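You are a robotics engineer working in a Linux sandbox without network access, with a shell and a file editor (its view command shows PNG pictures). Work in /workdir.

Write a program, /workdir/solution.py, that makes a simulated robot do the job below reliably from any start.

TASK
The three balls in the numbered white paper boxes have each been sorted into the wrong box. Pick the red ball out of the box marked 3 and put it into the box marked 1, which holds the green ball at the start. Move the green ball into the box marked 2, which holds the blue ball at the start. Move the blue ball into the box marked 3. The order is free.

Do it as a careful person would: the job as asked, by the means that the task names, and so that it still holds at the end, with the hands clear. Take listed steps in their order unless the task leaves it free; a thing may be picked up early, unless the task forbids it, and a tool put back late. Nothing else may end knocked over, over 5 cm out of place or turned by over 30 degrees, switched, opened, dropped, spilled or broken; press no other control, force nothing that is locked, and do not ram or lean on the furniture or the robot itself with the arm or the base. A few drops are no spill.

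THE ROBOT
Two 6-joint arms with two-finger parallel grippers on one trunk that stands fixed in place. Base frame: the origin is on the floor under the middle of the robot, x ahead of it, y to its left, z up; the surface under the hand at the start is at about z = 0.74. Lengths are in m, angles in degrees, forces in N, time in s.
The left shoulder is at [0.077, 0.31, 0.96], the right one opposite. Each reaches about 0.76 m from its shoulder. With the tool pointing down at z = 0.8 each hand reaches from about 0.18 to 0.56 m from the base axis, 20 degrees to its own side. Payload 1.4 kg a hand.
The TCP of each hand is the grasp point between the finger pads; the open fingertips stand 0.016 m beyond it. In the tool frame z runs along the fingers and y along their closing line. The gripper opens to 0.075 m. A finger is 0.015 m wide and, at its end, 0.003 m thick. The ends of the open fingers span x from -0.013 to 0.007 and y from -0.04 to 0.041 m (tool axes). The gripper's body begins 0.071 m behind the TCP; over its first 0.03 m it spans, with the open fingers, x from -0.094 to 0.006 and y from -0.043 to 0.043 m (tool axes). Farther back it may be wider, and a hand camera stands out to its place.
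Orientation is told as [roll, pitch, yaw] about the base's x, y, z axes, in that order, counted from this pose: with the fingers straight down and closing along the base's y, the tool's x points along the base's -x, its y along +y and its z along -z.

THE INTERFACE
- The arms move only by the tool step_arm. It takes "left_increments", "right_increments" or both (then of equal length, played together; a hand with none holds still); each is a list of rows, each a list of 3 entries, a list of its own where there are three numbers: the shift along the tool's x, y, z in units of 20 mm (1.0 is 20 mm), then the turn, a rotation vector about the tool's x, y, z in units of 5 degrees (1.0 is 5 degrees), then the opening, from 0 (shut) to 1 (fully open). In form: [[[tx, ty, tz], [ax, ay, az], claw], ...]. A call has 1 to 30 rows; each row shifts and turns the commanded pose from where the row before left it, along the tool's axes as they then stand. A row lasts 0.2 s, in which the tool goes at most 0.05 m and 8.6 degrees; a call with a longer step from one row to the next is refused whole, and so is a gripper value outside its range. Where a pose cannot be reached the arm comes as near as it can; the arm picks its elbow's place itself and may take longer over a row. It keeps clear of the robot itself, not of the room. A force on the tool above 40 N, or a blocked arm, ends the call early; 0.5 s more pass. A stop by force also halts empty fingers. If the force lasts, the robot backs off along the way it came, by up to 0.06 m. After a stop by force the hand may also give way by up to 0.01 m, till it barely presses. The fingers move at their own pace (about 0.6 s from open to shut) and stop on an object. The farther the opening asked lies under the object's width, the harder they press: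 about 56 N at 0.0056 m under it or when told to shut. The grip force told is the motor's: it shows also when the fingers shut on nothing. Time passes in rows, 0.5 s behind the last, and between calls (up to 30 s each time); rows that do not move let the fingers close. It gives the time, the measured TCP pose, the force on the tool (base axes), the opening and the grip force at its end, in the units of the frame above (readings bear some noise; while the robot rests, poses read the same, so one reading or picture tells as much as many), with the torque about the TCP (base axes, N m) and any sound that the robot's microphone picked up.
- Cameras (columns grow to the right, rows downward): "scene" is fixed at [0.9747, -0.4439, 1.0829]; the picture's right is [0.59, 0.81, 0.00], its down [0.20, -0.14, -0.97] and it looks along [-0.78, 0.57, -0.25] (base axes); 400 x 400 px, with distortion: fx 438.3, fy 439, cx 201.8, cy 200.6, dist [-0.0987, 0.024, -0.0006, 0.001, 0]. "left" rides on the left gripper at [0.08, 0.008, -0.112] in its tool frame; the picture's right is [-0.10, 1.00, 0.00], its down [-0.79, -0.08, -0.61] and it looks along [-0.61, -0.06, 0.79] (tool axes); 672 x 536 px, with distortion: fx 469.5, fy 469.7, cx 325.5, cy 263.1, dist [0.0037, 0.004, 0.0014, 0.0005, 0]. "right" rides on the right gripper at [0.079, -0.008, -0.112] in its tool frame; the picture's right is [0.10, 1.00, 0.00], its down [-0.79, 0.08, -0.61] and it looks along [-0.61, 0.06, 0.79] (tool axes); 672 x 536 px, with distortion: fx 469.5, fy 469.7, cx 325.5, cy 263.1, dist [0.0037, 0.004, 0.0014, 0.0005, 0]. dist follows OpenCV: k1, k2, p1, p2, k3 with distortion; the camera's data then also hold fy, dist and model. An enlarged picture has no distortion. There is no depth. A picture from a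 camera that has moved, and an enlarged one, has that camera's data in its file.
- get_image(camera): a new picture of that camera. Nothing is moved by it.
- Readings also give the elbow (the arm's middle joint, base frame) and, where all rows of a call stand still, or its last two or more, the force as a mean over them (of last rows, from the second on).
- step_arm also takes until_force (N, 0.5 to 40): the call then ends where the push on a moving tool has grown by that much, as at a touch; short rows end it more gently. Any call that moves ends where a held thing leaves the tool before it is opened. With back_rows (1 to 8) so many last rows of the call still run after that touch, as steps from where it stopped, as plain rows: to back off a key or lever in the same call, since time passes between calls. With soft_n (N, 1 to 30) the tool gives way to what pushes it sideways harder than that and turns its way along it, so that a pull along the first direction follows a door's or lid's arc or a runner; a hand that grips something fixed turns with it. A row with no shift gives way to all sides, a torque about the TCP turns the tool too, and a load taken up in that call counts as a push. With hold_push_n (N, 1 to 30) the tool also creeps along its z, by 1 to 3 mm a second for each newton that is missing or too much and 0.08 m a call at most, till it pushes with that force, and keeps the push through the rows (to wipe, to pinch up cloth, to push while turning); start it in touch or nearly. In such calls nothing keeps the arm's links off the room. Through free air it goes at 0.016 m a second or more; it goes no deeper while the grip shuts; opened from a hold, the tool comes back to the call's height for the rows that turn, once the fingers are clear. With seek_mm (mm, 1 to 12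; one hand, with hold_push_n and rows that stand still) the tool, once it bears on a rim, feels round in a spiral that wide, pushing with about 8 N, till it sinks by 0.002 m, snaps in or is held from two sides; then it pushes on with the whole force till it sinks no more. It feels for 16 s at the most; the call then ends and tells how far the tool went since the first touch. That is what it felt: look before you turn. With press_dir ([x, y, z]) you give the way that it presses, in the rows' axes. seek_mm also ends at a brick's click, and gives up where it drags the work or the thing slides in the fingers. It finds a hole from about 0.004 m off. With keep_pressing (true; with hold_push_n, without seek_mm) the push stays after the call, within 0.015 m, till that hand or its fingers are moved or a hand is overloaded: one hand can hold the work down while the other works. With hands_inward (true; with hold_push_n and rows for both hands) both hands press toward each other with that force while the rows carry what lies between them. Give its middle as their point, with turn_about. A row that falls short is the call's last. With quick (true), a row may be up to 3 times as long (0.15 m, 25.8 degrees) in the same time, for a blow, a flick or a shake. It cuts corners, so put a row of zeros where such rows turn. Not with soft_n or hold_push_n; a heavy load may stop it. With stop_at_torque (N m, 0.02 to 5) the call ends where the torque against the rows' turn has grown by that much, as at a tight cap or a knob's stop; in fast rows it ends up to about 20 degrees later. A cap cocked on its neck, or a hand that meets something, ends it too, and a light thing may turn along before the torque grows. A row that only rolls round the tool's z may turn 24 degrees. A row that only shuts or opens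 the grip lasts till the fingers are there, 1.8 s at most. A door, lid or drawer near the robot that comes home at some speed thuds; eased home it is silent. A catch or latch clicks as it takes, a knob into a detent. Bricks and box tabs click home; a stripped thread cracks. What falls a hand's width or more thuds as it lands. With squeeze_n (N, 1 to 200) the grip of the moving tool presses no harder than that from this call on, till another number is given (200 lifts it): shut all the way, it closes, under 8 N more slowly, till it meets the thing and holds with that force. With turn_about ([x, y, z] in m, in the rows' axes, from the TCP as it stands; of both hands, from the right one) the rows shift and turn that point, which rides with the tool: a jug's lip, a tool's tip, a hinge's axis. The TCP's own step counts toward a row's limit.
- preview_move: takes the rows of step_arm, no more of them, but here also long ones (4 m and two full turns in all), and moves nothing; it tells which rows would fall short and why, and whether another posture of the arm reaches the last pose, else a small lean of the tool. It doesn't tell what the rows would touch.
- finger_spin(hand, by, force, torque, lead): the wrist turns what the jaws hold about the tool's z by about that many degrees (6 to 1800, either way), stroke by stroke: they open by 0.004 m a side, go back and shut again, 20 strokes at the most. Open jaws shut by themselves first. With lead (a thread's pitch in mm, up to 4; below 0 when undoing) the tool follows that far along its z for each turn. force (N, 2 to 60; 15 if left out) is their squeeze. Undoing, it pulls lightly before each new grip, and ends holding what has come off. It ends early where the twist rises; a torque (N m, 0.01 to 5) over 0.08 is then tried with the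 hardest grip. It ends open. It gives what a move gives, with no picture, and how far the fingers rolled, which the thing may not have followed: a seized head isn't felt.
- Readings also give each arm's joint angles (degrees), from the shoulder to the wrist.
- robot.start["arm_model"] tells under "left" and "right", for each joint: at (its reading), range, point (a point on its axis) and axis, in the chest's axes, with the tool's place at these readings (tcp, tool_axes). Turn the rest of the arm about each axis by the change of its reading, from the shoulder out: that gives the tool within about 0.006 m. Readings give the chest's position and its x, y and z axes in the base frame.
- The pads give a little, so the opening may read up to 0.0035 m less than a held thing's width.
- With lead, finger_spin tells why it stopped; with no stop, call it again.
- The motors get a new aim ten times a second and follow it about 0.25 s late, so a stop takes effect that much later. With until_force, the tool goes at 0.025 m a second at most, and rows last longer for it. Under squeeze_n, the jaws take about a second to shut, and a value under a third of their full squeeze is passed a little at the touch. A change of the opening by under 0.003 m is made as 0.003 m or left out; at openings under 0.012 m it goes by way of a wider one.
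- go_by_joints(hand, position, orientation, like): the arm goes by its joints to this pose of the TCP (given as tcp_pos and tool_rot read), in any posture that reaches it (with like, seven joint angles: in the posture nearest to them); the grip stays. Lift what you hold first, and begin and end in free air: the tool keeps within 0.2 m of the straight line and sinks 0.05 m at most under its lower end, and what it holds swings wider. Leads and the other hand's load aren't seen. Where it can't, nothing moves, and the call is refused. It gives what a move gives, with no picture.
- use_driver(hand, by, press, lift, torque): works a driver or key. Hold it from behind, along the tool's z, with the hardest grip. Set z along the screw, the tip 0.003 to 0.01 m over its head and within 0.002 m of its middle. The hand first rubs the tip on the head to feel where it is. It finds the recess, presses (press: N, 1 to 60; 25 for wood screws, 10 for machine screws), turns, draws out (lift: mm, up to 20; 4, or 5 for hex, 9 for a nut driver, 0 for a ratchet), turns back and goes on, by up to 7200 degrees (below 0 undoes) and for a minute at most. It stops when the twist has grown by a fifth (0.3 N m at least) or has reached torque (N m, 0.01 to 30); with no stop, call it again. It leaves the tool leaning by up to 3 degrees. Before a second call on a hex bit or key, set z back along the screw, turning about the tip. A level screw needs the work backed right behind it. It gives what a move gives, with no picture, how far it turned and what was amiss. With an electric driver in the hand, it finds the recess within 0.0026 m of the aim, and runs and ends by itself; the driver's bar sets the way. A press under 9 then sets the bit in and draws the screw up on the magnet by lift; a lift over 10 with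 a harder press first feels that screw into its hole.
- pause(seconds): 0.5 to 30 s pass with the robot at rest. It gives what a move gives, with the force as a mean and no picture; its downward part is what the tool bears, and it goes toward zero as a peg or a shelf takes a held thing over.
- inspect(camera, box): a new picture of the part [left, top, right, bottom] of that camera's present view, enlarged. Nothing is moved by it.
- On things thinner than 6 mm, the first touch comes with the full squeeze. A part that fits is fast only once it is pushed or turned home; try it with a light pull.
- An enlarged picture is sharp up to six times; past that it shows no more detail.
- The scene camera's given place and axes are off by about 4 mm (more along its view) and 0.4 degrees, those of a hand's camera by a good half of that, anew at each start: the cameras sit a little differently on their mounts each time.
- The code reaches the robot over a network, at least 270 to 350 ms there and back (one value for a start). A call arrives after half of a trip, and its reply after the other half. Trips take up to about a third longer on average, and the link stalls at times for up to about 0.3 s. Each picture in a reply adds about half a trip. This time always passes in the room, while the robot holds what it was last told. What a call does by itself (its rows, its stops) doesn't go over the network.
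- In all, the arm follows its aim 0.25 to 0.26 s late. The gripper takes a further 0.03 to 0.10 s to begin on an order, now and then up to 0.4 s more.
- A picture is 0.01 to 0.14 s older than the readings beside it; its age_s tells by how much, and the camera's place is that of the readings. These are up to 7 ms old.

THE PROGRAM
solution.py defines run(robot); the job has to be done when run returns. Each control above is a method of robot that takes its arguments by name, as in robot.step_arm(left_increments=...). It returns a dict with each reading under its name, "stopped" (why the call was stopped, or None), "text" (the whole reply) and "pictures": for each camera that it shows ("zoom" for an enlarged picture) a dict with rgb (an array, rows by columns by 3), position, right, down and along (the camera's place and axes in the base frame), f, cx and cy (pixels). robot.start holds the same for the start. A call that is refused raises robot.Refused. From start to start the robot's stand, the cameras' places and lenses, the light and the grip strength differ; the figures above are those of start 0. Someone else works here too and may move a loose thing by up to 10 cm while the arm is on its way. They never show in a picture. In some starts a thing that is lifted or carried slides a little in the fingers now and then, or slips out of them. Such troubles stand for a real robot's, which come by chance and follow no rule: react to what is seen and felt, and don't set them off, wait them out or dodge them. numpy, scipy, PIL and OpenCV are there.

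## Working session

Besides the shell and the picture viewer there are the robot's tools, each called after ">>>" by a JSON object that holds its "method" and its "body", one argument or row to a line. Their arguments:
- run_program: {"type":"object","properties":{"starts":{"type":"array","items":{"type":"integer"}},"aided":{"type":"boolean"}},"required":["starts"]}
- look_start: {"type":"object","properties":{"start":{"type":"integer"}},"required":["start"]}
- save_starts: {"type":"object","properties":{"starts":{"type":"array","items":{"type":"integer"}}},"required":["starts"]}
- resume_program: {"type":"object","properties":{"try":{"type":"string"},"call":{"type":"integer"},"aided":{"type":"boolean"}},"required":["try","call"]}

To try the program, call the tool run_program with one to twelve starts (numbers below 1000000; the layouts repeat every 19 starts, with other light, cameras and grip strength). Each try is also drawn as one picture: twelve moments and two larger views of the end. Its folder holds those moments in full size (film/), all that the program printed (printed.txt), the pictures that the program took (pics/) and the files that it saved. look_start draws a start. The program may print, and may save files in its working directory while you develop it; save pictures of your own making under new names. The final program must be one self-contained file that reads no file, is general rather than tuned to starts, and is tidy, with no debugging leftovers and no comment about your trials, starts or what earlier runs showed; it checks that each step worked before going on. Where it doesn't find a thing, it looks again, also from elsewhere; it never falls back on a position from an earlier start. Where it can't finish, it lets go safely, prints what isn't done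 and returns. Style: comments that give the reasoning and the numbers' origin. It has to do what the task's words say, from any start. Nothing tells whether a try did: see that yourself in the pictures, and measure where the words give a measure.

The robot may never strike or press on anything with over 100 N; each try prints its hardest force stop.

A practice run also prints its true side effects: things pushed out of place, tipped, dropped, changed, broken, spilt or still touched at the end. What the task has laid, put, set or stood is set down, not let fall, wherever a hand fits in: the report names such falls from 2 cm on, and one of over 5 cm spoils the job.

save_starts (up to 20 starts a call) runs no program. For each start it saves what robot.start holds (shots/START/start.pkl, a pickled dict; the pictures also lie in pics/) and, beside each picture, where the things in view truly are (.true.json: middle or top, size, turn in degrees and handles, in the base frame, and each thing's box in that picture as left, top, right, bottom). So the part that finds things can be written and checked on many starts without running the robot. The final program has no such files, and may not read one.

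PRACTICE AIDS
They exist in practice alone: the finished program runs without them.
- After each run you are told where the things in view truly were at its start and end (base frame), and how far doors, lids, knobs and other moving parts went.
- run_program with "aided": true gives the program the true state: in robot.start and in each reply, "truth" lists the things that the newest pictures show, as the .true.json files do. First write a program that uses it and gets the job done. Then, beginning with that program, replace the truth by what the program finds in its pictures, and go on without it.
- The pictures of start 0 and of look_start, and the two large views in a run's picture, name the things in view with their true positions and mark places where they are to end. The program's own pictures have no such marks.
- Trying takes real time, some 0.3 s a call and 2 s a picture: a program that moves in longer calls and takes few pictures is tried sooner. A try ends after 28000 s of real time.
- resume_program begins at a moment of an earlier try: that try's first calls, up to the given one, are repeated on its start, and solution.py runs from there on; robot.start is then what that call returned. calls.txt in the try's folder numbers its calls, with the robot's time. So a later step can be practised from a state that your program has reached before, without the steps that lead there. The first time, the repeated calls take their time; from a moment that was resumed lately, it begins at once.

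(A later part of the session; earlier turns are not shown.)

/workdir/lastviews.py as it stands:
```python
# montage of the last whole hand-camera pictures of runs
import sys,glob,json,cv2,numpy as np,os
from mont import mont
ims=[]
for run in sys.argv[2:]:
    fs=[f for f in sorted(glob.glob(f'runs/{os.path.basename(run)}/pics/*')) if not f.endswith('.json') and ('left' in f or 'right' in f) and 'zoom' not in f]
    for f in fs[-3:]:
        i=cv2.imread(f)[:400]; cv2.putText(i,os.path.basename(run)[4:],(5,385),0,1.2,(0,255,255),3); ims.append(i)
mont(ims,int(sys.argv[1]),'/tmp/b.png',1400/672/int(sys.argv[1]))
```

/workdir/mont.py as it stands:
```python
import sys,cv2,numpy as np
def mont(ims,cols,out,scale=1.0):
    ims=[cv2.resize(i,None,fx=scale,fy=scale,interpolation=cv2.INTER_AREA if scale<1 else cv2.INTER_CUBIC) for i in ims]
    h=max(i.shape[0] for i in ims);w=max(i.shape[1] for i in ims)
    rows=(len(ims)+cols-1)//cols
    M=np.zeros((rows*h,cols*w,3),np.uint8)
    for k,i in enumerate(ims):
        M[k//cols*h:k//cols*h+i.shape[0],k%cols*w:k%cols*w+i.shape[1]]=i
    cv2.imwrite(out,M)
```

```bash
cd /workdir && md5sum solution.py core.py && ls runs | tail -20 && python3 lastviews.py 6 runs/021_* ; ls -la /tmp/b.png
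```

```text
ba4610e3f8eb4c57c6bbbedb124cfb58  solution.py
ba4610e3f8eb4c57c6bbbedb124cfb58  core.py
019_start4
019_start9
020_start0
020_start1
020_start2
020_start3
020_start4
020_start9
021_start31
021_start32
021_start33
021_start34
021_start35
021_start36
021_start37
021_start38
021_start39
021_start40
021_start41
021_start42
-rw-r--r-- 1 agent agent 1838017 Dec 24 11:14 /tmp/b.png
```

View /tmp/b.png

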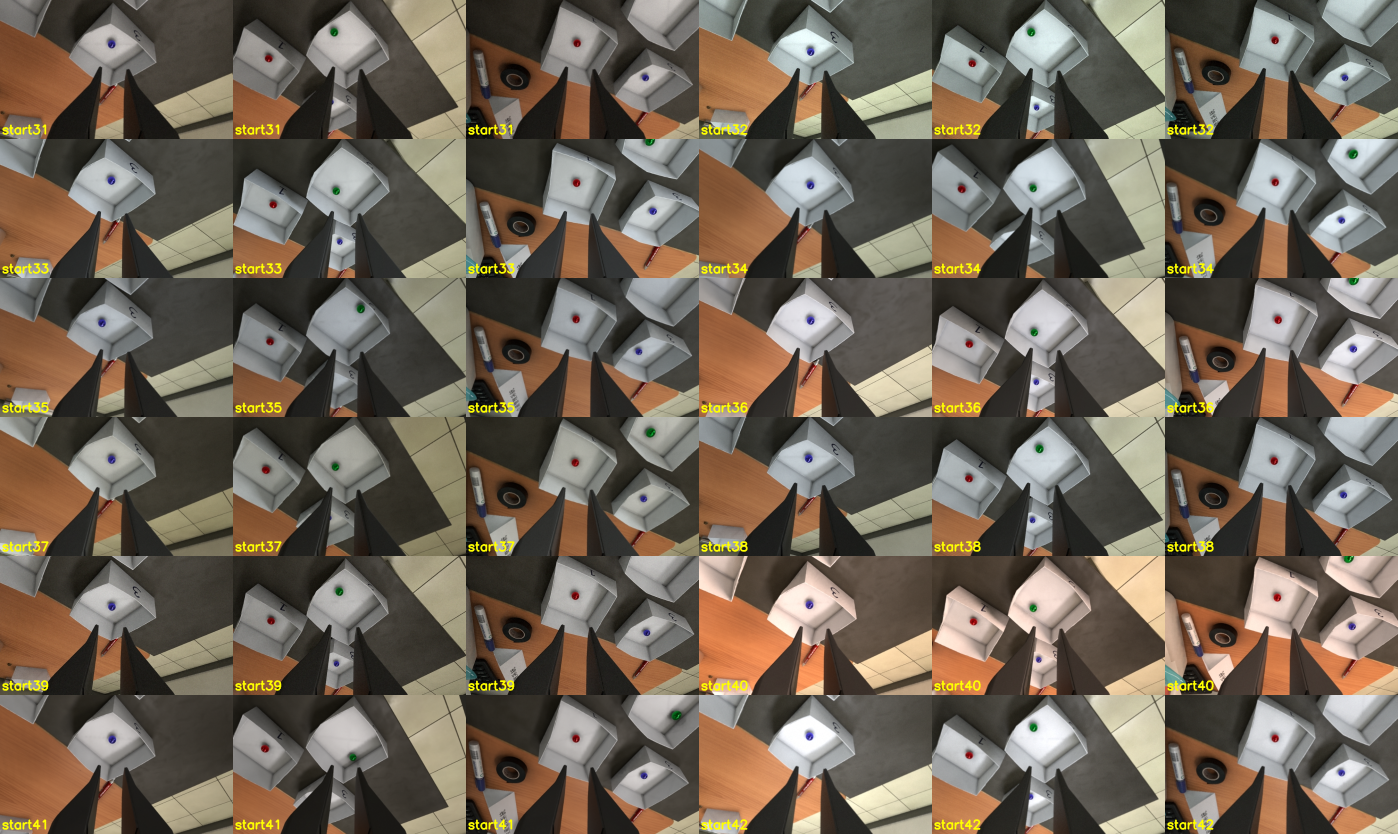

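```bash
cd /workdir && cat lastviews.py; ls runs/021_start40 runs/021_start40/film; cat runs/021_start40/printed.txt; cat runs/021_start31/printed.txt
```

```text
# montage of the last whole hand-camera pictures of runs
import sys,glob,json,cv2,numpy as np,os
from mont import mont
ims=[]
for run in sys.argv[2:]:
    fs=[f for f in sorted(glob.glob(f'runs/{os.path.basename(run)}/pics/*')) if not f.endswith('.json') and ('left' in f or 'right' in f) and 'zoom' not in f]
    for f in fs[-3:]:
        i=cv2.imread(f)[:400]; cv2.putText(i,os.path.basename(run)[4:],(5,385),0,1.2,(0,255,255),3); ims.append(i)
mont(ims,int(sys.argv[1]),'/tmp/b.png',1400/672/int(sys.argv[1]))
runs/021_start40:
calls.txt
film
film.png
pics
printed.txt
solution.py

runs/021_start40/film:
00_0s.png
01_18s.png
02_37s.png
03_54s.png
04_75s.png
05_92s.png
06_119s.png
07_146s.png
08_173s.png
09_206s.png
10_244s.png
11_274s.png
Setback: not all boxes are in view
Done: each ball was seen in its box.
Done: each ball was seen in its box.
```

View /workdir/runs/021_start40/film.png

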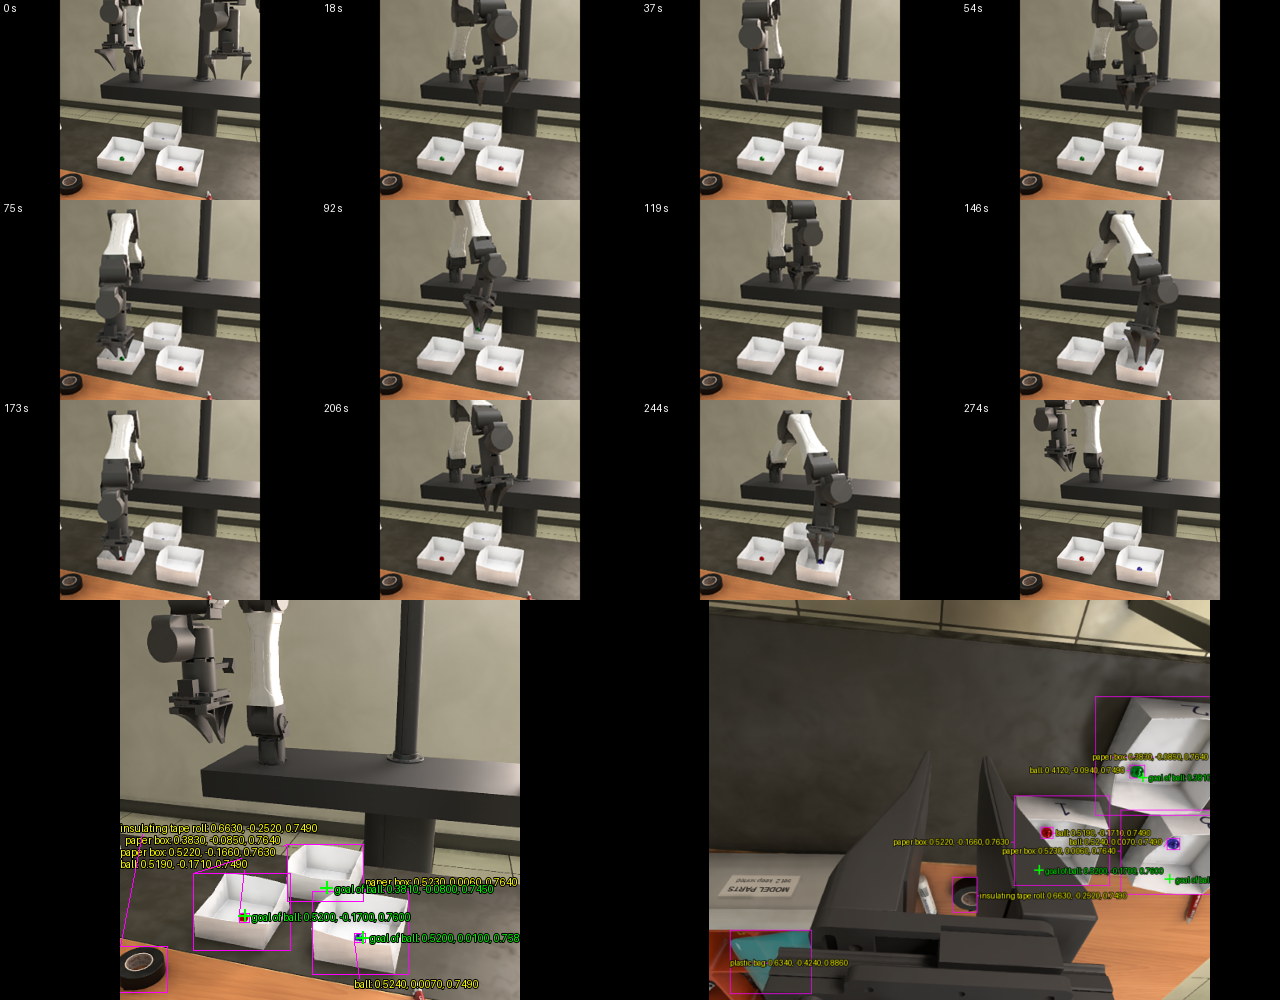

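```bash
cd /workdir && for d in runs/021_*; do cmp $d/solution.py solution.py && echo -n "same "; done; echo; grep -n -i -E "open\(|imwrite|pickle|truth|start [0-9]|trial|debug" solution.py; sed -n 1,80p solution.py
```

```text
same same same same same same same same same same same same 
"""Sort three balls into their numbered paper boxes.

The hand's readings are off by degrees, so everything is aimed through the hand's own
camera: the balls serve as marks to calibrate the arm, the fingertips to calibrate the
camera's mount. The job runs as a loop of look, pick, carry, set down and check, so a
box that was moved or a ball that slipped is only a new state to go on from.
Lengths are in m; angles in radians unless a name or comment says degrees.
"""
from itertools import permutations, product

import cv2
import numpy as np
from scipy.ndimage import map_coordinates
from scipy.optimize import least_squares
from scipy.spatial.transform import Rotation

# From the task: the box that each ball starts in, and the one it belongs in.
START_BOX = {"green": 1, "blue": 2, "red": 3}
GOAL_BOX = {"green": 2, "blue": 3, "red": 1}
MOVED = 0.12                    # someone may move a thing by 0.1; 0.02 more for measuring it

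# Measured sizes of the things. The table's height, from the data sheet, only fixes the frame:
# each hand's height over it is calibrated from the balls.
TABLE = 0.74
FLOOR = TABLE + 0.002           # inside a box
RIM = TABLE + 0.048             # highest point of a box's wall
BOX_HALF = 0.055                # half side
BULGE = 0.004                   # how far the paper walls stray from that square
BALL_R = 0.00755
BALL_Z = FLOOR + BALL_R

BOX_FIT = 0.55                  # least fit of a box's outline, see find_boxes
SAME_PLACE = 0.012              # views from different postures agree on a ball within this
SPOKES = 72                     # edge points round a blob, one every 5 degrees

# The finger in the tool frame, from the data sheet and its outline in the cameras: a wedge
# with a straight edge on the camera's side. Rows: z, x of the slanting edge, thickness.
FINGER_EDGE = 0.007
FINGER = np.array([[0.016, -0.006, 0.003], [0.008, -0.013, 0.005], [-0.006, -0.024, 0.009],
                   [-0.028, -0.042, 0.020], [-0.039, -0.054, 0.025], [-0.051, -0.094, 0.027],
                   [-0.100, -0.094, 0.027]])
FULL_OPENING = 0.075
PICK_OPENING = 0.026            # 0.0055 of play on either side of a ball
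RELEASE_OPENING = 0.022         # just enough to free it
SHUT_OPENING = 0.004            # to push with; short of a grip
SQUEEZE = 20                    # N; ample for a ball of a few grams
HOVER = 0.060                   # over the grasp: the tips then clear a rim by 0.014
STAGES = (0.028, 0.010)         # stops on the way down; the shorter a step, the less it overshoots
# Heights of the TCP for sideways moves. Friction in the joints lets the hand sink by up to 0.02
# on the way, so the tips keep 0.04 over the rims. Off the boxes other things may stand on the
# table, so a search stays as high as the hands start.
CARRY = RIM + 0.04 + FINGER[0, 0]
SEARCH = 0.97

UP = np.array([0.0, 0.0, 1.0])
DOWN = np.diag([-1.0, 1.0, -1.0])       # tool axes at roll = pitch = yaw = 0


class Setback(Exception):
    """A step did not work; the job goes on from a fresh look."""


# ---------------------------------------------------------------- geometry

def unit(v):
    return v / np.linalg.norm(v, axis=-1, keepdims=True)


def dot(a, b):
    return (a * b).sum(-1)


def turn(rot, v):
    """Apply matrices to vectors; both may be stacks."""
    return (rot @ v[..., None])[..., 0]


def tool_axes(degrees):
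    """Tool axes for [roll, pitch, yaw] as the robot tells them."""
    return Rotation.from_euler("xyz", degrees, degrees=True).as_matrix() @ DOWN
```

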